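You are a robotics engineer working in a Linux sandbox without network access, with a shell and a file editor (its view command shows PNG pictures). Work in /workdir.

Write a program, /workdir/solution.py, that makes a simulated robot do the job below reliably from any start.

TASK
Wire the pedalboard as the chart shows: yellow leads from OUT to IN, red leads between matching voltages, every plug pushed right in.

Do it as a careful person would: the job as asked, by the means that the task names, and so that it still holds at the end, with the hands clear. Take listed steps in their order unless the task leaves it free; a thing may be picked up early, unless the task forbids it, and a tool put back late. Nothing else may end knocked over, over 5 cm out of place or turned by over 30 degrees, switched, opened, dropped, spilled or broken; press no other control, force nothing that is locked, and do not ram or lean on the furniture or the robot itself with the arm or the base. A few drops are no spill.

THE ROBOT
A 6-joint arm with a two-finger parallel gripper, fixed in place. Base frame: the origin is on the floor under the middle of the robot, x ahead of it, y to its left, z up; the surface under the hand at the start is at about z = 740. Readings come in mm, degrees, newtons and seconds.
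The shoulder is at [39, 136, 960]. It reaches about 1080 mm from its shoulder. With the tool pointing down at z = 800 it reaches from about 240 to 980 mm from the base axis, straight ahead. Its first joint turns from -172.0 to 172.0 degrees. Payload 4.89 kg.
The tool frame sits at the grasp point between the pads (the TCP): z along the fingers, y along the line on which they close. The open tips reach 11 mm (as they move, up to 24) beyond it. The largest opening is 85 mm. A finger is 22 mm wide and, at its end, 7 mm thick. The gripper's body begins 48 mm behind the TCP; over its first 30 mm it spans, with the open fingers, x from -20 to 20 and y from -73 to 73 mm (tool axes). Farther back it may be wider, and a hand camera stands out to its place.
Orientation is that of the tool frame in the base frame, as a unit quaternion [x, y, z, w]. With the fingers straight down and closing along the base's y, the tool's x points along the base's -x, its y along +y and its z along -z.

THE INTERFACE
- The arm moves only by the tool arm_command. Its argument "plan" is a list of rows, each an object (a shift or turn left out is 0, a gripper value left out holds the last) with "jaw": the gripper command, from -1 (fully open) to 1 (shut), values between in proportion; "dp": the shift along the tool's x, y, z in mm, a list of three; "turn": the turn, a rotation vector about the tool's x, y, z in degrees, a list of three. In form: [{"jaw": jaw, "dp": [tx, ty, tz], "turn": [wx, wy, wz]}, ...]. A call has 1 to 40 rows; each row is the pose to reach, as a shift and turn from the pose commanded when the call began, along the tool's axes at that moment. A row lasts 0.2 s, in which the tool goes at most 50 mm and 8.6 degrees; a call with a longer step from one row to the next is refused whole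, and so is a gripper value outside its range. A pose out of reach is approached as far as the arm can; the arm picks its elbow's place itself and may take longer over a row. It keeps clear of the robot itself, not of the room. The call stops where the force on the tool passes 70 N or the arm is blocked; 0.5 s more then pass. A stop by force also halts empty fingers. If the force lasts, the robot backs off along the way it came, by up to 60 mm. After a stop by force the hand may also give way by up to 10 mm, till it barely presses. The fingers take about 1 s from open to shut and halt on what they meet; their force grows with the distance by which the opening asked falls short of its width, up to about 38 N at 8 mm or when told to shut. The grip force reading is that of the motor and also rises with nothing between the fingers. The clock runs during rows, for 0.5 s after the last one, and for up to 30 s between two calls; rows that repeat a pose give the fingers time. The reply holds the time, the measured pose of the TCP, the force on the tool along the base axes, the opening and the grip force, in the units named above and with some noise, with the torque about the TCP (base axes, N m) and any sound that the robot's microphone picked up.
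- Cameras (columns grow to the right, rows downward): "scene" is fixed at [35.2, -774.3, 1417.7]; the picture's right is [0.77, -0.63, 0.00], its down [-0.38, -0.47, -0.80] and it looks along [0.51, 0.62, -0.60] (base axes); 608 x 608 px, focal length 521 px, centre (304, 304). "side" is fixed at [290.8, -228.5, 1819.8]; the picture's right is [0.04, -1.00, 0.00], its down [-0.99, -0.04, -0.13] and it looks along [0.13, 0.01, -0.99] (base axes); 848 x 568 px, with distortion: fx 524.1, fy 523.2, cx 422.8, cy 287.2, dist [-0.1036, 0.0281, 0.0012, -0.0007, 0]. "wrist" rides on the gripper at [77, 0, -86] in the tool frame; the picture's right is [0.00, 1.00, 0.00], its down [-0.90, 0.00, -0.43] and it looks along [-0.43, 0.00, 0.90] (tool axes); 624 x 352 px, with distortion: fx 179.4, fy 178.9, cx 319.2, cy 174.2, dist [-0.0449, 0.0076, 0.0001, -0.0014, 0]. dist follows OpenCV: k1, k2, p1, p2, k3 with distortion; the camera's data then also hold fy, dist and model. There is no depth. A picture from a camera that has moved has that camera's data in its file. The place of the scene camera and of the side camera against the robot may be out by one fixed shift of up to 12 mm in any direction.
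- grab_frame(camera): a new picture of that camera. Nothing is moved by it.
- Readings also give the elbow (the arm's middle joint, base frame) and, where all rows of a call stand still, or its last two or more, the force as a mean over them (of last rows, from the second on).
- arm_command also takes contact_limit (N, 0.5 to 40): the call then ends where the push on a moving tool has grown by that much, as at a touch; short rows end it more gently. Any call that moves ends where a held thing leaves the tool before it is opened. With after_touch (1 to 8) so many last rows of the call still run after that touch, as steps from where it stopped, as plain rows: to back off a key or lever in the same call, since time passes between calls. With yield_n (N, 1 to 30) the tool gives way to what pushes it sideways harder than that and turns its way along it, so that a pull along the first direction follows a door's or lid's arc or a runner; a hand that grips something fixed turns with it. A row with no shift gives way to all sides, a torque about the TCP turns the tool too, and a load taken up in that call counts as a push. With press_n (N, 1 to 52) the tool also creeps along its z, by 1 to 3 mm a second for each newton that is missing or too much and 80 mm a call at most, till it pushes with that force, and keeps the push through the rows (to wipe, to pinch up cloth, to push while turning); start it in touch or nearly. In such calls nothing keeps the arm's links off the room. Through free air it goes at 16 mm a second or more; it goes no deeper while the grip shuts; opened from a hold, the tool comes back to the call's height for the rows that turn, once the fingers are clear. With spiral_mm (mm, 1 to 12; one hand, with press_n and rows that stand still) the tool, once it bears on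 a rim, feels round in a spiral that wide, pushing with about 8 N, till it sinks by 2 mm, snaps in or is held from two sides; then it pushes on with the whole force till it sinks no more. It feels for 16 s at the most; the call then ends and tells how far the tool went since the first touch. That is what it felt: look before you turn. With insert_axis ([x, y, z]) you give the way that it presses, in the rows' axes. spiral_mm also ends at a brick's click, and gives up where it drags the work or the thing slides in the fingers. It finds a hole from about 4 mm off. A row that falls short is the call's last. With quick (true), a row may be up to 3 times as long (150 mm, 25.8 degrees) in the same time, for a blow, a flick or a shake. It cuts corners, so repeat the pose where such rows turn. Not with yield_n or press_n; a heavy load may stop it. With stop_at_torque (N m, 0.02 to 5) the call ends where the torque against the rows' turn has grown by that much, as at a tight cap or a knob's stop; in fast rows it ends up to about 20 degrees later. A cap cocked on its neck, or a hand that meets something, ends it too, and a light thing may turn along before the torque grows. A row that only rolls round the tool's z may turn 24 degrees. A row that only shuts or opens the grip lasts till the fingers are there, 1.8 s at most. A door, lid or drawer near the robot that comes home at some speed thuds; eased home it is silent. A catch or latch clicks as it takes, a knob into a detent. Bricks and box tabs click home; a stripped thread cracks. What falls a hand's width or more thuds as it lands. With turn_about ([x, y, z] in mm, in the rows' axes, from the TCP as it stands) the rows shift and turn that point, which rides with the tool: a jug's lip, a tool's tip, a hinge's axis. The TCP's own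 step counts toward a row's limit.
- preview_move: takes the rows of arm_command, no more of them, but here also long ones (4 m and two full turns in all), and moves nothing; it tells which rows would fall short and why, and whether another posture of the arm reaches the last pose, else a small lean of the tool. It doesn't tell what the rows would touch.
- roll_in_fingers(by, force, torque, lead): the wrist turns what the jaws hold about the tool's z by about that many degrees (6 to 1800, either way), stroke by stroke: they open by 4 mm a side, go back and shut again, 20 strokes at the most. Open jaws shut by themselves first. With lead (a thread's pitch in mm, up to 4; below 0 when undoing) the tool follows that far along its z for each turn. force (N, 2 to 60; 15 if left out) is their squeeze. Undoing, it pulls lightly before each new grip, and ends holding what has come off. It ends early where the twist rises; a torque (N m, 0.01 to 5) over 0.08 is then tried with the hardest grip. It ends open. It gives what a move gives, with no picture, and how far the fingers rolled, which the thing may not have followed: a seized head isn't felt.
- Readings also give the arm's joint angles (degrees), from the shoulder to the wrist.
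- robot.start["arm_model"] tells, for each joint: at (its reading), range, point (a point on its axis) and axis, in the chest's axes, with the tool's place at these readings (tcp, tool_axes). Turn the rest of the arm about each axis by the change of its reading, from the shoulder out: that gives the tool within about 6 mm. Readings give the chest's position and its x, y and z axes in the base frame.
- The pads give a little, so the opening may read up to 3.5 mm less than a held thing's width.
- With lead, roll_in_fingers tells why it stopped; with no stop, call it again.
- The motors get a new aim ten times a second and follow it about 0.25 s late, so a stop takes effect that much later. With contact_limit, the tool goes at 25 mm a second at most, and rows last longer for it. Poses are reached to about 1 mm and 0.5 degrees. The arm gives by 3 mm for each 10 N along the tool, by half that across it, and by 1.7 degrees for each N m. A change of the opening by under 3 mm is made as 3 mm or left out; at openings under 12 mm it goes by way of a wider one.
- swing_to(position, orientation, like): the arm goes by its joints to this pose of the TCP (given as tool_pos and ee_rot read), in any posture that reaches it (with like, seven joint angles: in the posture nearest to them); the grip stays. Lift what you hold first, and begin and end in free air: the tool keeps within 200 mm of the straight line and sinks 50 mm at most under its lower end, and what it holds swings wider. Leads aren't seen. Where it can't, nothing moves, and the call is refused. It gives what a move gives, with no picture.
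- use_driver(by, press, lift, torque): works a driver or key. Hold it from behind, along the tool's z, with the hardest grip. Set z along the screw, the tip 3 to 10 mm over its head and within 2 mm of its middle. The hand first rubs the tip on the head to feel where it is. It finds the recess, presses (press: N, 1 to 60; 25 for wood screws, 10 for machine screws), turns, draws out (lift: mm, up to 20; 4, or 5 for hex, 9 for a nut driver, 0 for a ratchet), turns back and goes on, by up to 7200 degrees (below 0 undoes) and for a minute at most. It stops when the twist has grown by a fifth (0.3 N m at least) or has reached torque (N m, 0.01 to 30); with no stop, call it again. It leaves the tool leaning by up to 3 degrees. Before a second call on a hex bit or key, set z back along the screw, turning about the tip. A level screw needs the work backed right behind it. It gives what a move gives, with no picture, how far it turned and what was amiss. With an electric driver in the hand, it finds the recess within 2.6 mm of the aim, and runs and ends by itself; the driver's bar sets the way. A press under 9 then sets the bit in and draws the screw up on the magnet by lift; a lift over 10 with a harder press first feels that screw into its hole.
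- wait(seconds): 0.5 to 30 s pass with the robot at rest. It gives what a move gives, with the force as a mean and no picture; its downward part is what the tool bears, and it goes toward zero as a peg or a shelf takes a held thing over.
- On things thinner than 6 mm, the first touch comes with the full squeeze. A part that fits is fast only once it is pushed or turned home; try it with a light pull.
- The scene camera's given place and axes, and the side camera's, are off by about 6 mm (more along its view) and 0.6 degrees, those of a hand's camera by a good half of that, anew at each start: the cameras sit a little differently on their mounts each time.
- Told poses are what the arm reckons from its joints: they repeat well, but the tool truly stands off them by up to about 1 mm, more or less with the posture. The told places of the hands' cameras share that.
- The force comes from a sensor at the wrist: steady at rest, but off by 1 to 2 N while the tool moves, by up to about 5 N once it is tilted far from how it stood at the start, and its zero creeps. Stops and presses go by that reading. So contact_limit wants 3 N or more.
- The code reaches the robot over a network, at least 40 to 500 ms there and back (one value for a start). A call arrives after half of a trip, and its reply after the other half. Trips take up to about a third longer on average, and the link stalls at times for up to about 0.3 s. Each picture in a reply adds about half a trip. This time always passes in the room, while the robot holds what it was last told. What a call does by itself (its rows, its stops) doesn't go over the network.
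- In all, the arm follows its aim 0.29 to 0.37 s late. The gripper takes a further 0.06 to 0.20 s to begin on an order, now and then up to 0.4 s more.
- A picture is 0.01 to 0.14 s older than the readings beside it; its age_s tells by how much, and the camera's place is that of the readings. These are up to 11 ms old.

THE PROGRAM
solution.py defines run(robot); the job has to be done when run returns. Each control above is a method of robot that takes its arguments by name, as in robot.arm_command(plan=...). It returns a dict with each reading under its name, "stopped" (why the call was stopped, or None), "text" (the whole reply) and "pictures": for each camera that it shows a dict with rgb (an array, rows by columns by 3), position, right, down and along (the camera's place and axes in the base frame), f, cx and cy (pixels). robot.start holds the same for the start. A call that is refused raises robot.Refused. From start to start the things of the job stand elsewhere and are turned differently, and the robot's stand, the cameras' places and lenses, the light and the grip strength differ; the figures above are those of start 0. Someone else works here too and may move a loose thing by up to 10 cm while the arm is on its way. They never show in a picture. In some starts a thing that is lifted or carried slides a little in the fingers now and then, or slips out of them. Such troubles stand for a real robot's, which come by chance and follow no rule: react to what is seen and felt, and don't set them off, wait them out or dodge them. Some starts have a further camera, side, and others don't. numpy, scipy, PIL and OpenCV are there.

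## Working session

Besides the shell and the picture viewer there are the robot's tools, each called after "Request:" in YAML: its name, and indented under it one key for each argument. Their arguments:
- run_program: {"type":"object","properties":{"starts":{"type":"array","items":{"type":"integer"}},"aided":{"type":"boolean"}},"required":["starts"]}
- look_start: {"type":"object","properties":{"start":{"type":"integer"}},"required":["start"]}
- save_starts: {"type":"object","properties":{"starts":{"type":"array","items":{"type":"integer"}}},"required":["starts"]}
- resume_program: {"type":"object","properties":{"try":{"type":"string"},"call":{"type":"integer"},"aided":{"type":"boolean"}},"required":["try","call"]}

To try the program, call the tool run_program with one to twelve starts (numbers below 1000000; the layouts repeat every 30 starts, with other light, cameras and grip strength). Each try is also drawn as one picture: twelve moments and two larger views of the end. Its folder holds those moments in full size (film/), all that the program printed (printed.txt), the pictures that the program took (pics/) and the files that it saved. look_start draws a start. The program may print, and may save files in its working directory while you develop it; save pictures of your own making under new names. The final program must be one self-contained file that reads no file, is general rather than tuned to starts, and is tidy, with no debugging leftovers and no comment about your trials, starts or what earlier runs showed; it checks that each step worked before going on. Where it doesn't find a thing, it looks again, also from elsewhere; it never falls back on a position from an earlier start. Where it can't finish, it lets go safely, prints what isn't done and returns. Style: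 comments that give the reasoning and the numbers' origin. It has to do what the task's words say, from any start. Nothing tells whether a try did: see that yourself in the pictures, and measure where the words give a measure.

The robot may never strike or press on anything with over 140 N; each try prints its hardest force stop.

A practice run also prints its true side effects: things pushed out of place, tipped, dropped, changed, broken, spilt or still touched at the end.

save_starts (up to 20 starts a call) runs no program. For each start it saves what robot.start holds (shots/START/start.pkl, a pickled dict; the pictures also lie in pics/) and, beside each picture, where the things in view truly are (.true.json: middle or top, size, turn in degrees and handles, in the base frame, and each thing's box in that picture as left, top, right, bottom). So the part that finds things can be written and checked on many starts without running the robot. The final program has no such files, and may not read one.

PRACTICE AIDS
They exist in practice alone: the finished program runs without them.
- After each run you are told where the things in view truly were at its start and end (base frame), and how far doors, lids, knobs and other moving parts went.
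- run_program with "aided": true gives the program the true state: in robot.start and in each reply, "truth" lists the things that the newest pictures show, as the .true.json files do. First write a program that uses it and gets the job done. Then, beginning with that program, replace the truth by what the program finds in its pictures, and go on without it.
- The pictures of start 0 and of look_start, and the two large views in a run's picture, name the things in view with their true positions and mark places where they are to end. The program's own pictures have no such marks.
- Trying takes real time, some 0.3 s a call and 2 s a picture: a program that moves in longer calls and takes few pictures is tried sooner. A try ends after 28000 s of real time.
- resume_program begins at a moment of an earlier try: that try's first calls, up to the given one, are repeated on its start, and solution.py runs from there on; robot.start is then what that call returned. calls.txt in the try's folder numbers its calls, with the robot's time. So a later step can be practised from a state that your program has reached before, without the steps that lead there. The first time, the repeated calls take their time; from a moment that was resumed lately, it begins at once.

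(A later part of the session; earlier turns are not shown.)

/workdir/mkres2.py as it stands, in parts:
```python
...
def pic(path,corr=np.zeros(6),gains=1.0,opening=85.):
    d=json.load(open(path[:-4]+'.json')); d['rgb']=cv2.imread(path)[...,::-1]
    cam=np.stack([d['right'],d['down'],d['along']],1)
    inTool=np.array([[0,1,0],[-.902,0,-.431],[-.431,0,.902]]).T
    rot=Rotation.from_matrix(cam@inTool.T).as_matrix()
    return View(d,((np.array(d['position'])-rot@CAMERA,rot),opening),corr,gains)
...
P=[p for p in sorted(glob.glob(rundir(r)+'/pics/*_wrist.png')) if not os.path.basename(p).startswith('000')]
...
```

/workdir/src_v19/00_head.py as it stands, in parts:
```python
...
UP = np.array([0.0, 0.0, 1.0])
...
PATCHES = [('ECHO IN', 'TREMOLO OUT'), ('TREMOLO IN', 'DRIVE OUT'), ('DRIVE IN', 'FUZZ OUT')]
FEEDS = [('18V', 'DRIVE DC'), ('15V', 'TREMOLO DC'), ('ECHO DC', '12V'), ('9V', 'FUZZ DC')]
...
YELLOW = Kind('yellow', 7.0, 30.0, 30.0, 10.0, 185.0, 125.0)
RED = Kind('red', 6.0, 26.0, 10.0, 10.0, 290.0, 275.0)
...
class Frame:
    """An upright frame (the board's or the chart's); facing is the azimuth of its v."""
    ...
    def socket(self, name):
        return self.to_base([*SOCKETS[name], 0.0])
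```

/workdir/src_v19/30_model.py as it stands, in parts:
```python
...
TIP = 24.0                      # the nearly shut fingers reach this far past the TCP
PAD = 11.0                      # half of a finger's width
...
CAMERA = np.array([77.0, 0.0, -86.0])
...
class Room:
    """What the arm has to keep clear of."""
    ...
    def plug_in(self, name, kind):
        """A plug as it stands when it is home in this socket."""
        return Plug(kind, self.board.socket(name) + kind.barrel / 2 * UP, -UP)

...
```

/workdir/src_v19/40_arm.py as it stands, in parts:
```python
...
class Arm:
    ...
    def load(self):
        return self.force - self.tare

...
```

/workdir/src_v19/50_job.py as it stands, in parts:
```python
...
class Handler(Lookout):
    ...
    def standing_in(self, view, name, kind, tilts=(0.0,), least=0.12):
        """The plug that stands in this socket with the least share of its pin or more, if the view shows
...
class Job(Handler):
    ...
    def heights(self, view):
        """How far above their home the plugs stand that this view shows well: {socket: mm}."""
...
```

```bash
cd /workdir; ls runs/065_start1467 runs/065_start1467/film; ls *.py | tr '\n' ' '
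```

```text
runs/065_start1467:
calls.txt
film
film.png
pics
printed.txt
solution.py

runs/065_start1467/film:
00_0s.png
01_49s.png
02_84s.png
03_108s.png
04_158s.png
05_220s.png
06_317s.png
07_444s.png
08_630s.png
09_740s.png
10_870s.png
11_1009s.png
cam.py d_body.py d_cont.py d_force.py d_hop.py d_lay.py d_none.py d_res.py d_roll.py d_seat.py d_survey.py d_x.py d_x1362.py dl.py e1.py e2.py e3.py e4.py e5.py e6.py e65.py ed.py ev.py fin.py fp.py ks.py lg.py lib0.py lint.py m.py m2.py m3.py m4.py mkres.py mkres2.py mont.py pre.py pre104.py pre1213.py pre1371.py pre1387.py pre2.py pre25.py pre68.py pre81.py pre95.py r_1353.py r_1362.py sc.py solution.py solution_v14.py solution_v17.py solution_v18.py solution_v19.py t1.py t10.py t11.py t12.py t13.py t14.py t15.py t16.py t17.py t18.py t19.py t2.py t20.py t21.py t22.py t23.py t24.py t25.py t26.py t27.py t28.py t29.py t3.py t30.py t31.py t32.py t33.py t34.py t35.py t36.py t37.py t38.py t38b.py t39.py t4.py t40.py t41.py t42.py t43.py t44.py t45.py t46.py t47.py t48.py t49.py t5.py t50.py t51.py t52.py t53.py t54.py t55.py t56.py t57.py t6.py t60.py t61.py t62.py t63.py t64.py t65.py t66.py t67.py t68.py t7.py t70.py t71.py t72.py t73.py t74.py t8.py t9.py 
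```

View /workdir/runs/065_start1467/film.png

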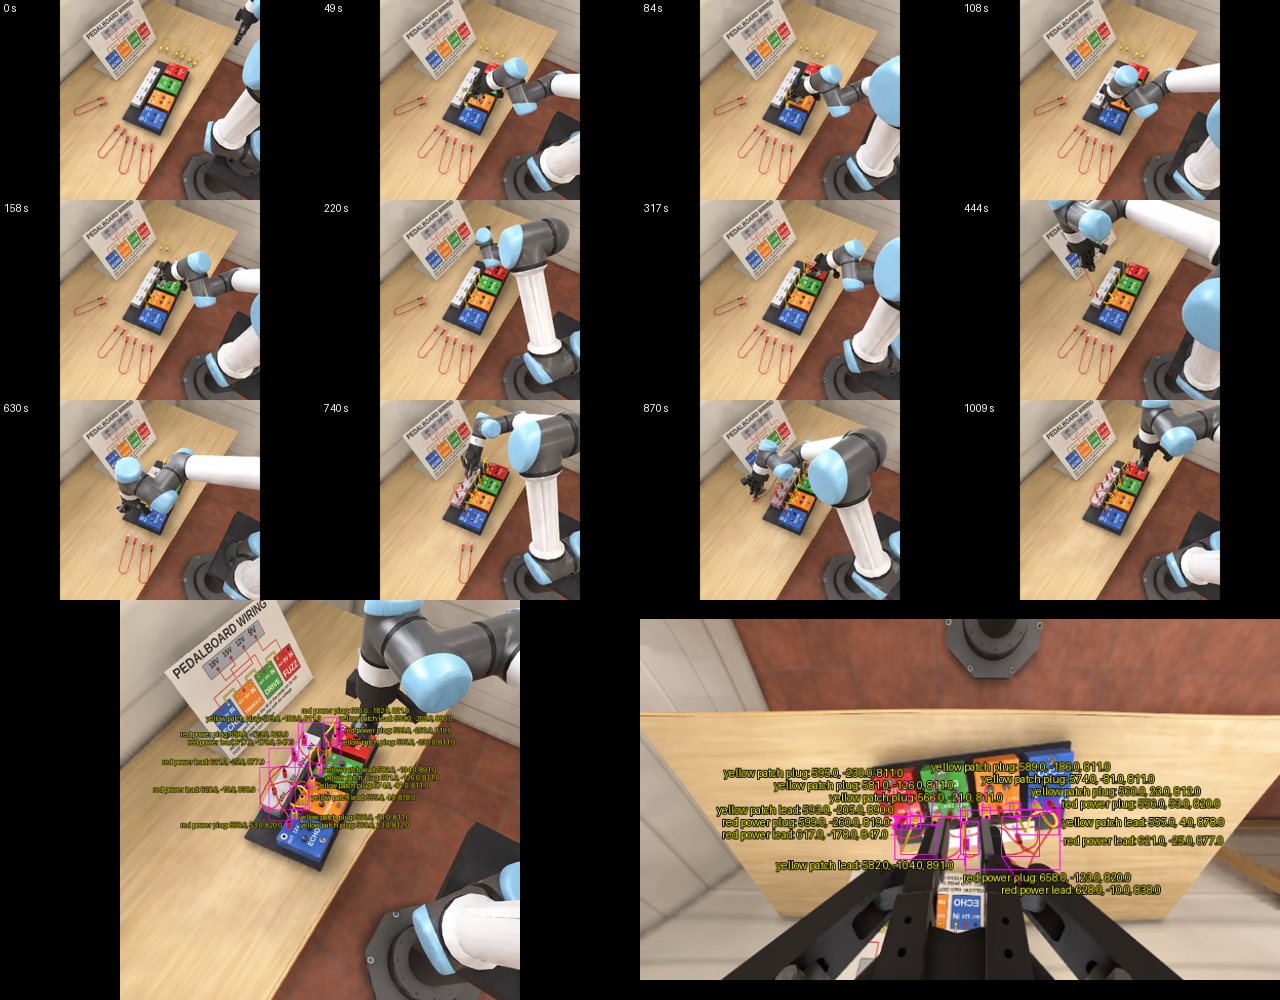

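```bash
cd /workdir && cat fin.py; echo ------; cat t72.py | head -40; echo -----; tail -90 runs/065_start1467/calls.txt | awk '{printf "%s ", $0; if (NR%4==0) print ""}'; ls runs/065_start1467/pics/*wrist.png | tail -16
```

```text
# montage of the last inspection pictures of each start of a run: fin.py RUN [starts]
import sys,glob,pickle,cv2,numpy as np,re
run=sys.argv[1]
dirs=sorted(glob.glob('runs/%03d_start*'%int(run)),key=lambda d:int(d.split('start')[1]))
if len(sys.argv)>2: dirs=[d for d in dirs if d.split('start')[1] in sys.argv[2].split(',')]
rows=[]
for d in dirs:
    L=open(d+'/log.txt').read().split('\n')
    ks=[];last=None
    for l in L:
        m=re.match(r'\s+k(\d+) wrist',l)
        if m: last=int(m.group(1))
        if l.startswith('INSPECT') and int(l.split()[-1])>0: ks.append(last)
    ks=[ks[i] for i in np.linspace(0,len(ks)-1,3).round().astype(int)] if ks else [last]*3
    row=[]
    for k in ks:
        im=cv2.imdecode(pickle.load(open(d+'/k%03d.pkl'%k,'rb'))['jpg'],1)[...,::-1]
        im=cv2.resize(np.ascontiguousarray(im[10:230,140:500]),None,fx=1.6,fy=1.6,interpolation=cv2.INTER_CUBIC)
        cv2.putText(im,'%s:%d'%(d.split('start')[1],k),(3,16),0,0.6,(255,0,255),2); row.append(im)
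    rows.append(np.hstack(row))
cv2.imwrite('v/a.jpg',np.vstack(rows),[1,88])
------
# is there always a centred view from above for plugs where the leads lie?
from dl import *
B=pickle.load(open('boards.pkl','rb'))
rng=np.random.default_rng(0); bad=n=0; steep=[]
for s in range(30):
    room=Room(Frame(*B[s][:2]),Frame(*B[s][2:]))
    for nm in [x for p in PATCHES for x in p]: room.seated[nm]=YELLOW
    for _ in range(12):
        u=rng.choice([-1,1])*rng.uniform(180,450); v=rng.uniform(-220,260)
        p=plug_at(room,RED,u,v,-59.5,rng.uniform(0,360))
        if room.distance(p.middle[None])[0]<15 or not plan_grasp(room,p,'18V',[],[]): continue
        pose=plan_view(room,p.middle,240.,24.,(np.array([500,0,1000.]),hand_rotation(180.,0.)),lambda s:-3*s[:,2]); n+=1
        if pose is None: bad+=1; print(s,show(room,p))
        else: steep.append(unit(p.middle-pose[0]-pose[1]@CAMERA)[2])
print(n,bad,np.percentile(steep,[50,95,100]).round(2))
-----
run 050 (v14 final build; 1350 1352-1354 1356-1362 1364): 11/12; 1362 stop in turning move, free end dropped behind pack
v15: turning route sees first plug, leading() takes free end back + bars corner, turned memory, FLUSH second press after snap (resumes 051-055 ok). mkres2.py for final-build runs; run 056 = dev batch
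run 056 (v15 dev; 1365 1366 1368 1371 1375 1378 1383 1385 1387 1392 1393 1394): 9/12; 1371 caught, 1385 18V free end, 1387 twisted yellow
370 747.0 s grab_frame 371 748.5 s arm_command 372 749.8 s arm_command 373 749.9 s grab_frame 
374 752.1 s arm_command 375 753.7 s arm_command 376 755.0 s arm_command 377 756.4 s arm_command 
378 757.8 s arm_command 379 758.9 s arm_command 380 760.3 s arm_command 381 762.3 s arm_command 
382 762.3 s grab_frame 383 765.2 s arm_command 384 783.2 s arm_command 385 786.0 s arm_command 
386 786.1 s grab_frame 387 789.5 s arm_command 388 789.6 s grab_frame 389 794.2 s arm_command 
390 794.2 s grab_frame 391 795.5 s arm_command 392 797.1 s arm_command 393 798.9 s arm_command 
394 808.2 s arm_command 395 813.6 s arm_command 396 813.6 s grab_frame 397 815.0 s arm_command 
398 816.2 s arm_command 399 817.6 s arm_command 400 818.9 s arm_command 401 820.1 s arm_command 
402 820.2 s grab_frame 403 822.0 s arm_command 404 823.4 s arm_command 405 823.6 s grab_frame 
406 825.6 s arm_command 407 827.2 s arm_command 408 828.6 s arm_command 409 829.9 s arm_command 
410 831.1 s arm_command 411 832.9 s arm_command 412 834.7 s arm_command 413 834.7 s grab_frame 
414 840.5 s arm_command 415 855.0 s arm_command 416 856.1 s arm_command 417 856.2 s grab_frame 
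418 859.6 s arm_command 419 859.7 s grab_frame 420 866.4 s arm_command 421 869.9 s arm_command 
422 870.0 s grab_frame 423 871.4 s arm_command 424 873.0 s arm_command 425 874.6 s arm_command 
426 877.9 s arm_command 427 891.7 s arm_command 428 896.3 s arm_command 429 900.7 s arm_command 
430 906.6 s arm_command 431 911.3 s arm_command 432 912.7 s arm_command 433 912.8 s grab_frame 
434 914.2 s arm_command 435 915.4 s arm_command 436 916.7 s arm_command 437 918.1 s arm_command 
438 919.5 s arm_command 439 920.6 s arm_command 440 922.0 s arm_command 441 923.3 s arm_command 
442 923.4 s grab_frame 443 926.3 s arm_command 444 943.8 s arm_command 445 943.9 s grab_frame 
446 956.7 s arm_command 447 956.8 s grab_frame 448 971.8 s arm_command 449 973.1 s arm_command 
450 980.1 s arm_command 451 980.2 s grab_frame 452 983.4 s arm_command 453 985.6 s arm_command 
454 985.6 s grab_frame 455 993.1 s arm_command 456 996.7 s arm_command 457 996.8 s grab_frame 
458 1005.3 s arm_command 459 1009.0 s arm_command runs/065_start1467/pics/438_wrist.png
runs/065_start1467/pics/440_wrist.png
runs/065_start1467/pics/446_wrist.png
runs/065_start1467/pics/452_wrist.png
runs/065_start1467/pics/455_wrist.png
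runs/065_start1467/pics/464_wrist.png
runs/065_start1467/pics/468_wrist.png
runs/065_start1467/pics/470_wrist.png
runs/065_start1467/pics/474_wrist.png
runs/065_start1467/pics/485_wrist.png
runs/065_start1467/pics/495_wrist.png
runs/065_start1467/pics/498_wrist.png
runs/065_start1467/pics/500_wrist.png
runs/065_start1467/pics/505_wrist.png
runs/065_start1467/pics/508_wrist.png
runs/065_start1467/pics/511_wrist.png
```

```bash
cd /workdir && cat > t75.py <<'E'
import sys; st=sys.argv[1]; sys.argv=['x','65_'+st]
exec(open('mkres2.py').read().split("S=[]")[0])
room=Room(b,Frame(co,cf))
names=[x for p in PATCHES+FEEDS for x in p]
for p in PATCHES+FEEDS:
    for nm in p: room.seated[nm]=YELLOW if p in PATCHES else RED
j=Job.__new__(Job); j.room=room
H={nm:[] for nm in names}; views=[]
for p in P[::-1][:14]:
    v=pic(p,corr,g,24.)
    d=min(np.linalg.norm(v.position-b.socket(nm)-25*UP) for nm in names)
    if d<140: break
    views.append((p,v))
    for nm,h in j.heights(v).items(): H[nm].append(h)
print(st,len(views),' '.join('%4.1f'%np.median(H[nm]) if H[nm] else '   -' for nm in names))
ks=[views[i] for i in np.linspace(0,len(views)-1,3).round().astype(int)]
row=[]
for p,v in ks:
    im=cv2.resize(cv2.imread(p)[40:230,150:490],None,fx=1.7,fy=1.7,interpolation=cv2.INTER_CUBIC)
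    cv2.putText(im,st,(3,16),0,0.6,(255,0,255),2); row.append(im)
cv2.imwrite('v/end_%s.png'%st,np.hstack(row))
E
for s in 1463 1464 1465 1466 1467 1468 1469 1470 1471 1472 1473 1483; do python3 t75.py $s & done | sort; wait
python3 - <<'E'
import cv2,numpy as np
S=[1463,1464,1465,1466,1467,1468,1469,1470,1471,1472,1473,1483]
for i in range(3): cv2.imwrite('/workdir/v/ends%d.jpg'%i,np.vstack([cv2.imread('/workdir/v/end_%d.png'%s) for s in S[4*i:4*i+4]]),[1,90])
E
```

```text
1463 6  0.9  0.8  1.9  1.1  0.9  1.6  0.6  0.5  0.4  0.1  0.6 -0.1  0.9  1.4
1464 6  1.1  1.1  1.1  0.9  1.1  0.9  0.1  4.1  0.9  0.4  1.1  0.2  1.1  2.4
1465 7  2.6  2.0  0.9  1.5  0.9  0.6  1.4  1.0    -  0.9  1.4  0.4  0.9  1.1
1466 6  1.1  1.4  1.5  0.8  0.9  0.9 -1.4  0.9    -  0.4  0.6  0.4  1.1  1.4
1467 5  1.6  0.9  0.9  0.9  1.1  1.1  1.1  1.1  0.4  0.8  0.6 -0.1  0.6  0.4
1468 9  2.6  1.4  1.9  1.6  2.1  1.9    -  0.9  1.1 -0.5  1.4  2.1    -  0.4
1469 7  1.9  2.5  2.4  2.4  2.1  1.9    -  5.0  0.0  1.9  1.1  1.0    -  1.1
1470 4  0.9  0.4  0.6  0.5  0.8  0.6 -1.1  0.1  0.0  0.6 -0.1  0.4 -0.1 -0.1
1471 5  2.1  2.4  1.6  1.4  1.6  2.1  1.4  0.1  0.6 -0.4  0.2  1.4 -0.4  0.4
1472 10  1.6  1.1  1.1  1.6  1.8  2.4    -  0.1    - -0.1  1.1  1.9    -  0.2
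1473 13  2.0  1.1  1.4  1.4  0.9  0.6  2.6  1.1    -  0.1  0.1    -    -  0.1
1483 8  0.6  1.4  2.1  2.6  2.1  2.4  1.1  0.9 -0.1  0.1  0.9    -  1.4  2.1
STANDING 12V 0 -0.125 -0.0 0.61 
STANDING 12V 0 -0.375 -0.0 0.69 
STANDING 12V 0 -0.375 -0.7 0.64 
STANDING 12V 0 -0.875 -0.1 0.6 
STANDING 12V 0 -1.125 -0.3 0.66 
STANDING 12V 0 -1.375 0.6 0.64 
STANDING 12V 0 -1.875 -0.5 0.71 
STANDING 12V 0 -1.875 0.3 0.61 
STANDING 12V 0 -2.125 0.9 0.6 
STANDING 12V 0 0.125 -0.4 0.67 
STANDING 12V 0 0.125 -0.5 0.84 
STANDING 12V 0 0.125 0.7 0.8 
STANDING 12V 0 0.625 -0.5 0.4 
STANDING 15V 0 -0.125 -0.1 0.61 
STANDING 15V 0 -0.125 1.2 0.8 
STANDING 15V 0 -0.375 0.1 0.75 
STANDING 15V 0 -0.625 -0.1 0.61 
STANDING 15V 0 -0.625 -0.7 0.37 
STANDING 15V 0 -0.625 0.3 0.72 
STANDING 15V 0 -0.625 0.3 0.76 
STANDING 15V 0 -0.875 -0.4 0.76 
STANDING 15V 0 -0.875 0.6 0.56 
STANDING 15V 0 -1.375 -0.0 0.58 
STANDING 15V 0 -1.375 0.2 0.63 
STANDING 15V 0 0.125 -2.6 0.32 
STANDING 15V 0 0.125 0.4 0.74 
STANDING 15V 0 0.625 -0.2 0.8 
STANDING 18V 0 -0.125 -0.2 0.51 
STANDING 18V 0 -0.125 -1.2 0.9 
STANDING 18V 0 -0.375 0.0 0.69 
STANDING 18V 0 -0.625 -0.0 0.57 
STANDING 18V 0 -0.625 -0.8 0.43 
STANDING 18V 0 -0.625 -4.3 0.41 
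STANDING 18V 0 -1.375 -1.4 0.52 
STANDING 18V 0 -1.375 2.0 0.27 
STANDING 18V 0 -1.875 0.3 0.65 
STANDING 18V 0 -2.125 -1.6 0.46 
STANDING 18V 0 -2.625 0.7 0.58 
STANDING 18V 0 0.875 0.4 0.67 
STANDING 18V 0 1.375 -0.3 0.34 
STANDING 18V 0 1.375 -0.9 0.52 
STANDING 9V 0 -0.625 0.6 0.83 
STANDING 9V 0 -0.875 -0.2 0.6 
STANDING 9V 0 -0.875 -0.3 0.52 
STANDING 9V 0 -1.125 -0.2 0.83 
STANDING 9V 0 -1.125 -2.2 0.0 
STANDING 9V 0 -1.375 -1.3 0.23 
STANDING 9V 0 0.125 0.0 0.77 
STANDING 9V 0 0.375 0.2 0.66 
STANDING DRIVE DC 0 -0.125 -0.6 0.39 
STANDING DRIVE DC 0 -0.125 0.6 0.76 
STANDING DRIVE DC 0 -0.375 0.2 0.97 
STANDING DRIVE DC 0 -0.375 0.2 0.98 
STANDING DRIVE DC 0 -0.625 -3.6 0.52 
STANDING DRIVE DC 0 -0.625 0.5 0.99 
STANDING DRIVE DC 0 -0.875 -0.9 0.81 
STANDING DRIVE DC 0 -0.875 -1.4 0.72 
STANDING DRIVE DC 0 -0.875 0.0 0.96 
STANDING DRIVE DC 0 -0.875 0.2 0.65 
STANDING DRIVE DC 0 -0.875 1.3 0.71 
STANDING DRIVE DC 0 -1.125 -0.7 0.68 
STANDING DRIVE DC 0 -1.125 0.6 0.88 
STANDING DRIVE DC 0 -1.375 1.5 0.38 
STANDING DRIVE DC 0 -4.125 -2.2 0.33 
STANDING DRIVE DC 0 -4.125 0.4 0.38 
STANDING DRIVE DC 0 -5.875 0.0 0.3 
STANDING DRIVE DC 0 0.125 -0.3 1.0 
STANDING DRIVE DC 0 0.125 0.4 1.01 
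STANDING DRIVE IN 0 -0.375 -0.2 0.51 
STANDING DRIVE IN 0 -0.375 0.4 0.84 
STANDING DRIVE IN 0 -0.625 0.3 0.81 
STANDING DRIVE IN 0 -0.625 0.3 0.83 
STANDING DRIVE IN 0 -0.625 0.4 0.52 
STANDING DRIVE IN 0 -0.875 -0.2 0.89 
STANDING DRIVE IN 0 -0.875 -1.4 0.43 
STANDING DRIVE IN 0 -0.875 0.1 0.8 
STANDING DRIVE IN 0 -0.875 0.2 0.8 
STANDING DRIVE IN 0 -0.875 0.7 0.51 
STANDING DRIVE IN 0 -1.125 -2.1 0.45 
STANDING DRIVE IN 0 -1.125 0.4 0.78 
STANDING DRIVE IN 0 -1.125 1.0 0.45 
STANDING DRIVE IN 0 -1.125 1.2 0.62 
STANDING DRIVE IN 0 -1.375 -1.6 0.47 
STANDING DRIVE IN 0 -1.875 0.2 0.52 
STANDING DRIVE IN 0 -2.125 -0.2 0.44 
STANDING DRIVE IN 0 -2.125 0.2 0.52 
STANDING DRIVE IN 0 -2.375 -2.5 0.4 
STANDING DRIVE IN 0 -2.875 -0.5 0.59 
STANDING DRIVE IN 0 -2.875 -0.7 0.45 
STANDING DRIVE IN 0 -4.625 0.6 0.41 
STANDING DRIVE OUT 0 -0.375 0.5 0.81 
STANDING DRIVE OUT 0 -0.625 -0.5 0.8 
STANDING DRIVE OUT 0 -0.625 -1.5 0.86 
STANDING DRIVE OUT 0 -0.625 0.1 0.48 
STANDING DRIVE OUT 0 -0.625 0.5 0.8 
STANDING DRIVE OUT 0 -0.625 2.7 0.27 
STANDING DRIVE OUT 0 -0.875 -1.0 0.88 
STANDING DRIVE OUT 0 -0.875 0.0 0.79 
STANDING DRIVE OUT 0 -0.875 1.3 0.48 
STANDING DRIVE OUT 0 -1.125 -0.0 0.83 
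STANDING DRIVE OUT 0 -1.125 1.6 0.52 
STANDING DRIVE OUT 0 -1.125 2.7 0.48 
STANDING DRIVE OUT 0 -1.375 0.0 0.43 
STANDING DRIVE OUT 0 -1.375 0.5 0.87 
STANDING DRIVE OUT 0 -1.625 -0.0 0.9 
STANDING DRIVE OUT 0 -1.625 -0.8 0.14 
STANDING DRIVE OUT 0 -1.625 -0.9 0.57 
STANDING DRIVE OUT 0 -1.625 0.5 0.49 
STANDING DRIVE OUT 0 -1.625 0.7 0.51 
STANDING DRIVE OUT 0 -1.875 -0.4 0.89 
STANDING DRIVE OUT 0 -1.875 2.8 0.33 
STANDING DRIVE OUT 0 -2.125 1.5 0.53 
STANDING DRIVE OUT 0 -2.625 2.5 0.57 
STANDING DRIVE OUT 0 -2.625 2.9 0.43 
STANDING DRIVE OUT 0 -2.875 1.1 0.44 
STANDING ECHO DC 0 -0.125 0.5 0.68 
STANDING ECHO DC 0 -0.125 0.5 0.98 
STANDING ECHO DC 0 -0.375 -0.4 0.87 
STANDING ECHO DC 0 -0.625 -0.3 0.73 
STANDING ECHO DC 0 -0.625 -0.4 0.84 
STANDING ECHO DC 0 -0.625 -0.5 0.65 
STANDING ECHO DC 0 -0.625 0.5 0.98 
STANDING ECHO DC 0 -0.875 0.1 0.97 
STANDING ECHO DC 0 -0.875 0.3 0.78 
STANDING ECHO DC 0 -0.875 0.4 0.75 
STANDING ECHO DC 0 -0.875 0.4 0.97 
STANDING ECHO DC 0 -0.875 1.1 0.65 
STANDING ECHO DC 0 -1.125 0.1 0.74 
STANDING ECHO DC 0 -1.125 0.7 0.99 
STANDING ECHO DC 0 -1.375 0.0 0.63 
STANDING ECHO DC 0 -1.375 0.1 0.66 
STANDING ECHO DC 0 -1.375 0.4 0.79 
STANDING ECHO DC 0 -1.625 -0.0 0.64 
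STANDING ECHO DC 0 -1.625 -0.1 0.76 
STANDING ECHO DC 0 -1.875 0.6 0.62 
STANDING ECHO DC 0 0.125 -0.2 0.98 
STANDING ECHO DC 0 0.375 -0.2 0.77 
STANDING ECHO DC 0 0.625 -0.5 0.92 
STANDING ECHO IN 0 -0.625 1.5 0.88 
STANDING ECHO IN 0 -0.875 -0.7 0.55 
STANDING ECHO IN 0 -0.875 1.2 0.9 
STANDING ECHO IN 0 -0.875 5.1 0.67 
STANDING ECHO IN 0 -1.125 0.9 0.89 
STANDING ECHO IN 0 -1.125 1.1 0.88 
STANDING ECHO IN 0 -1.625 -0.4 0.63 
STANDING ECHO IN 0 -1.625 1.1 0.91 
STANDING ECHO IN 0 -1.625 1.3 0.24 
STANDING ECHO IN 0 -1.625 2.1 0.41 
STANDING ECHO IN 0 -1.875 0.6 0.56 
STANDING ECHO IN 0 -1.875 1.7 0.21 
STANDING ECHO IN 0 -2.125 -0.1 0.55 
STANDING ECHO IN 0 -2.125 -0.4 0.52 
STANDING ECHO IN 0 -2.125 4.2 0.41 
STANDING ECHO IN 0 -2.375 0.8 0.44 
STANDING ECHO IN 0 -2.625 -0.7 0.55 
STANDING ECHO IN 0 -3.125 -0.6 0.5 
STANDING ECHO IN 0 -3.375 -1.0 0.51 
STANDING ECHO IN 0 0.375 3.6 0.4 
STANDING FUZZ DC 0 -0.125 1.3 0.3 
STANDING FUZZ DC 0 -0.125 1.3 0.52 
STANDING FUZZ DC 0 -0.375 -0.2 0.51 
STANDING FUZZ DC 0 -0.375 -1.6 0.4 
STANDING FUZZ DC 0 -0.375 0.5 0.46 
STANDING FUZZ DC 0 -0.375 0.6 -0.09 
STANDING FUZZ DC 0 -0.625 -5.9 -0.04 
STANDING FUZZ DC 0 -1.125 -2.1 -0.19 
STANDING FUZZ DC 0 -1.125 0.1 0.53 
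STANDING FUZZ DC 0 -1.375 0.1 0.49 
STANDING FUZZ DC 0 -1.375 1.9 0.18 
STANDING FUZZ DC 0 -2.125 1.0 0.2 
STANDING FUZZ DC 0 -2.375 1.4 -0.18 
STANDING FUZZ DC 0 0.125 0.6 0.47 
STANDING FUZZ OUT 0 -0.375 -1.1 0.92 
STANDING FUZZ OUT 0 -0.375 -3.9 0.81 
STANDING FUZZ OUT 0 -0.625 -0.3 0.42 
STANDING FUZZ OUT 0 -0.625 -1.8 0.82 
STANDING FUZZ OUT 0 -0.625 -2.6 0.88 
STANDING FUZZ OUT 0 -0.625 0.6 0.51 
STANDING FUZZ OUT 0 -0.625 0.8 0.57 
STANDING FUZZ OUT 0 -0.875 -2.9 0.82 
STANDING FUZZ OUT 0 -0.875 0.2 0.72 
STANDING FUZZ OUT 0 -1.125 -1.3 0.81 
STANDING FUZZ OUT 0 -1.625 -2.5 0.5 
STANDING FUZZ OUT 0 -1.875 0.1 0.53 
STANDING FUZZ OUT 0 -1.875 0.1 0.66 
STANDING FUZZ OUT 0 -1.875 0.3 0.51 
STANDING FUZZ OUT 0 -2.125 -0.8 0.54 
STANDING FUZZ OUT 0 -2.875 0.2 0.59 
STANDING FUZZ OUT 0 -4.375 0.8 0.4 
STANDING TREMOLO DC 0 -0.125 -0.1 0.45 
STANDING TREMOLO DC 0 -0.125 -0.3 0.28 
STANDING TREMOLO DC 0 -0.125 -0.3 0.49 
STANDING TREMOLO DC 0 -0.125 -0.4 0.92 
STANDING TREMOLO DC 0 -0.125 0.7 0.33 
STANDING TREMOLO DC 0 -0.125 1.8 0.18 
STANDING TREMOLO DC 0 -0.375 -0.3 0.87 
STANDING TREMOLO DC 0 -0.375 -0.6 0.21 
STANDING TREMOLO DC 0 -0.375 -0.9 0.82 
STANDING TREMOLO DC 0 -0.375 0.4 0.87 
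STANDING TREMOLO DC 0 -0.375 0.8 0.51 
STANDING TREMOLO DC 0 -0.375 1.1 0.05 
STANDING TREMOLO DC 0 -0.625 -0.2 0.65 
STANDING TREMOLO DC 0 -0.625 -0.4 0.96 
STANDING TREMOLO DC 0 -0.625 -0.7 0.45 
STANDING TREMOLO DC 0 -0.625 -0.8 0.89 
STANDING TREMOLO DC 0 -0.875 0.0 0.46 
STANDING TREMOLO DC 0 -1.125 -0.1 1.0 
STANDING TREMOLO DC 0 -1.875 -0.4 0.21 
STANDING TREMOLO DC 0 -1.875 -0.6 0.36 
STANDING TREMOLO DC 0 -1.875 -0.9 0.74 
STANDING TREMOLO DC 0 -5.625 0.2 0.34 
STANDING TREMOLO DC 0 -7.875 -3.0 0.39 
STANDING TREMOLO DC 0 -8.125 -3.4 0.0 
STANDING TREMOLO DC 0 0.125 0.1 0.36 
STANDING TREMOLO DC 0 0.125 1.1 0.16 
STANDING TREMOLO DC 0 0.375 -0.1 1.0 
STANDING TREMOLO DC 0 0.375 -1.1 0.33 
STANDING TREMOLO DC 0 0.375 -1.1 0.43 
STANDING TREMOLO DC 0 1.125 1.2 0.16 
STANDING TREMOLO IN 0 -0.125 -0.5 0.61 
STANDING TREMOLO IN 0 -0.375 0.1 0.91 
STANDING TREMOLO IN 0 -0.625 -0.4 0.58 
STANDING TREMOLO IN 0 -0.625 -0.6 0.89 
STANDING TREMOLO IN 0 -0.625 0.0 0.85 
STANDING TREMOLO IN 0 -0.625 0.8 0.85 
STANDING TREMOLO IN 0 -0.625 0.9 0.85 
STANDING TREMOLO IN 0 -0.875 -0.7 0.84 
STANDING TREMOLO IN 0 -0.875 -1.0 0.81 
STANDING TREMOLO IN 0 -0.875 0.6 0.83 
STANDING TREMOLO IN 0 -1.125 -0.3 0.68 
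STANDING TREMOLO IN 0 -1.125 -3.2 0.49 
STANDING TREMOLO IN 0 -1.125 0.5 0.53 
STANDING TREMOLO IN 0 -1.125 0.5 0.91 
STANDING TREMOLO IN 0 -1.375 -2.1 0.45 
STANDING TREMOLO IN 0 -1.375 -3.2 0.56 
STANDING TREMOLO IN 0 -1.375 0.0 0.57 
STANDING TREMOLO IN 0 -1.375 1.1 0.89 
STANDING TREMOLO IN 0 -1.625 -0.8 0.54 
STANDING TREMOLO IN 0 -1.625 0.1 0.15 
STANDING TREMOLO IN 0 -1.625 1.3 0.85 
STANDING TREMOLO IN 0 -1.625 3.3 0.01 
STANDING TREMOLO IN 0 -1.875 -0.5 0.04 
STANDING TREMOLO IN 0 -1.875 -0.5 0.19 
STANDING TREMOLO IN 0 -1.875 -2.7 0.36 
STANDING TREMOLO IN 0 -2.125 -0.1 0.5 
STANDING TREMOLO IN 0 -2.125 -0.7 0.51 
STANDING TREMOLO IN 0 -2.375 -0.3 0.57 
STANDING TREMOLO IN 0 -2.375 -3.3 0.36 
STANDING TREMOLO IN 0 -2.625 -1.4 0.48 
STANDING TREMOLO IN 0 -2.625 0.1 0.09 
STANDING TREMOLO IN 0 -3.125 0.6 0.52 
STANDING TREMOLO IN 0 -3.625 0.5 0.42 
STANDING TREMOLO OUT 0 -0.375 -0.8 0.46 
STANDING TREMOLO OUT 0 -0.625 -22.1 0.5 
STANDING TREMOLO OUT 0 -0.625 0.5 0.59 
STANDING TREMOLO OUT 0 -0.875 -0.4 0.64 
STANDING TREMOLO OUT 0 -0.875 -0.4 0.8 
STANDING TREMOLO OUT 0 -0.875 -0.4 0.83 
STANDING TREMOLO OUT 0 -0.875 -1.6 0.41 
STANDING TREMOLO OUT 0 -0.875 -2.1 0.25 
STANDING TREMOLO OUT 0 -0.875 -2.5 0.64 
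STANDING TREMOLO OUT 0 -0.875 0.1 0.82 
STANDING TREMOLO OUT 0 -1.125 -11.5 0.3 
STANDING TREMOLO OUT 0 -1.125 0.6 0.64 
STANDING TREMOLO OUT 0 -1.375 -0.3 0.58 
STANDING TREMOLO OUT 0 -1.375 -0.4 0.53 
STANDING TREMOLO OUT 0 -1.375 -0.4 0.59 
STANDING TREMOLO OUT 0 -1.375 -1.5 0.82 
STANDING TREMOLO OUT 0 -1.375 -25.3 0.45 
STANDING TREMOLO OUT 0 -1.875 -0.1 0.51 
STANDING TREMOLO OUT 0 -1.875 -0.4 0.64 
STANDING TREMOLO OUT 0 -1.875 0.1 0.47 
STANDING TREMOLO OUT 0 -1.875 1.4 0.37 
STANDING TREMOLO OUT 0 -2.125 0.1 0.29 
STANDING TREMOLO OUT 0 -2.375 -0.4 0.59 
STANDING TREMOLO OUT 0 -2.375 -0.6 0.51 
STANDING TREMOLO OUT 0 -2.375 0.7 0.52 
STANDING TREMOLO OUT 0 -2.625 -1.5 0.48 
STANDING TREMOLO OUT 0 -30.375 9.3 0.07 
```

```bash
cd /workdir && cat > t76.py <<'E'
import sys; st=sys.argv[1]; sys.argv=['x','65_'+st]
exec(open('mkres2.py').read().split("S=[]")[0])
room=Room(b,Frame(co,cf))
kinds={nm:(YELLOW if p in PATCHES else RED) for p in PATCHES+FEEDS for nm in p}
j=Job.__new__(Job); j.room=room
H={}
inTool=np.array([[0,1,0],[-.902,0,-.431],[-.431,0,.902]]).T
for p in P:
    d=json.load(open(p[:-4]+'.json')); cam=np.stack([d['right'],d['down'],d['along']],1)
    rot=Rotation.from_matrix(cam@inTool.T).as_matrix(); tcp=np.array(d['position'])-rot@CAMERA
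    for nm,k in kinds.items():
        home=room.plug_in(nm,k)
        if np.linalg.norm(home.tail-2*UP-rot@(PAD,0,TIP)-tcp)<3.5:
            s=j.standing_in(pic(p,corr,g,2*k.radius+8),nm,k)
            H[nm]=((s.middle-home.middle)[2] if s else np.nan,p)
print('R',st,' '.join('%4.1f'%H[nm][0] if nm in H else '   -' for nm in kinds))
for s_,nm in (('1464','DRIVE DC'),('1469','DRIVE DC'),('1467','9V')):
    if st==s_ and nm in H: print('P',st,nm,H[nm][1])
E
for s in 1463 1464 1465 1466 1467 1468 1469 1470 1471 1472 1473 1483; do python3 t76.py $s & done | grep -v STANDING | sort; wait
```

```text
P 1464 DRIVE DC /workdir/runs/065_start1464/pics/301_wrist.png
P 1467 9V /workdir/runs/065_start1467/pics/464_wrist.png
P 1469 DRIVE DC /workdir/runs/065_start1469/pics/293_wrist.png
R 1463  0.1 -0.4  0.6  0.1 -0.1  0.6  1.4  0.6 -0.1  0.1  1.1 -0.1  0.9  0.1
R 1464  0.6  0.9  0.4  0.6  0.1  0.4  0.1  0.6    -  0.6  0.9  0.4  0.6  0.1
R 1465  0.9  0.6  1.1  0.4  0.6  0.4  0.9  0.6 -0.1 -0.4  1.4  0.4  0.1  0.1
R 1466  0.6  0.4  0.9  0.4    -  0.4 -0.4  0.6 -0.9  0.4    - -0.4 -0.4  0.4
R 1467  1.4  0.4  0.9  0.6  0.6  0.9  0.1  0.9  0.1  0.4  1.4  0.1  1.1 -0.1
R 1468  0.4  0.1    -  0.4  0.1 -0.4  0.9  0.4  0.1  0.4  0.4  0.1 -0.1  0.1
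R 1469 -0.1    -    - 11.1  0.1  0.1  0.4  0.1  1.1  0.4 -0.1  0.4  0.1 -0.1
R 1470 -0.4  0.4 -0.1  0.4  0.1  0.4 -0.1 -0.1  0.1  0.6  0.9  0.6  0.1 -0.1
R 1471  0.4  0.1  0.4  0.1  0.1 -0.1  0.9  0.4  0.1 -0.1  0.4  1.4 -0.4 -0.1
R 1472  0.4 12.6  0.1  1.1    -    - -0.4  0.1 -0.1  0.4  0.9  0.1  0.1 -0.1
R 1473    -  0.4    - -0.1    - -0.1  4.6 -0.1  0.4  0.1  0.1 -0.4 -0.1 -0.1
R 1483    -    -    -    -    - -0.4 -0.4 -0.4 -0.6 -0.1    - -0.4  0.1 -0.1
```

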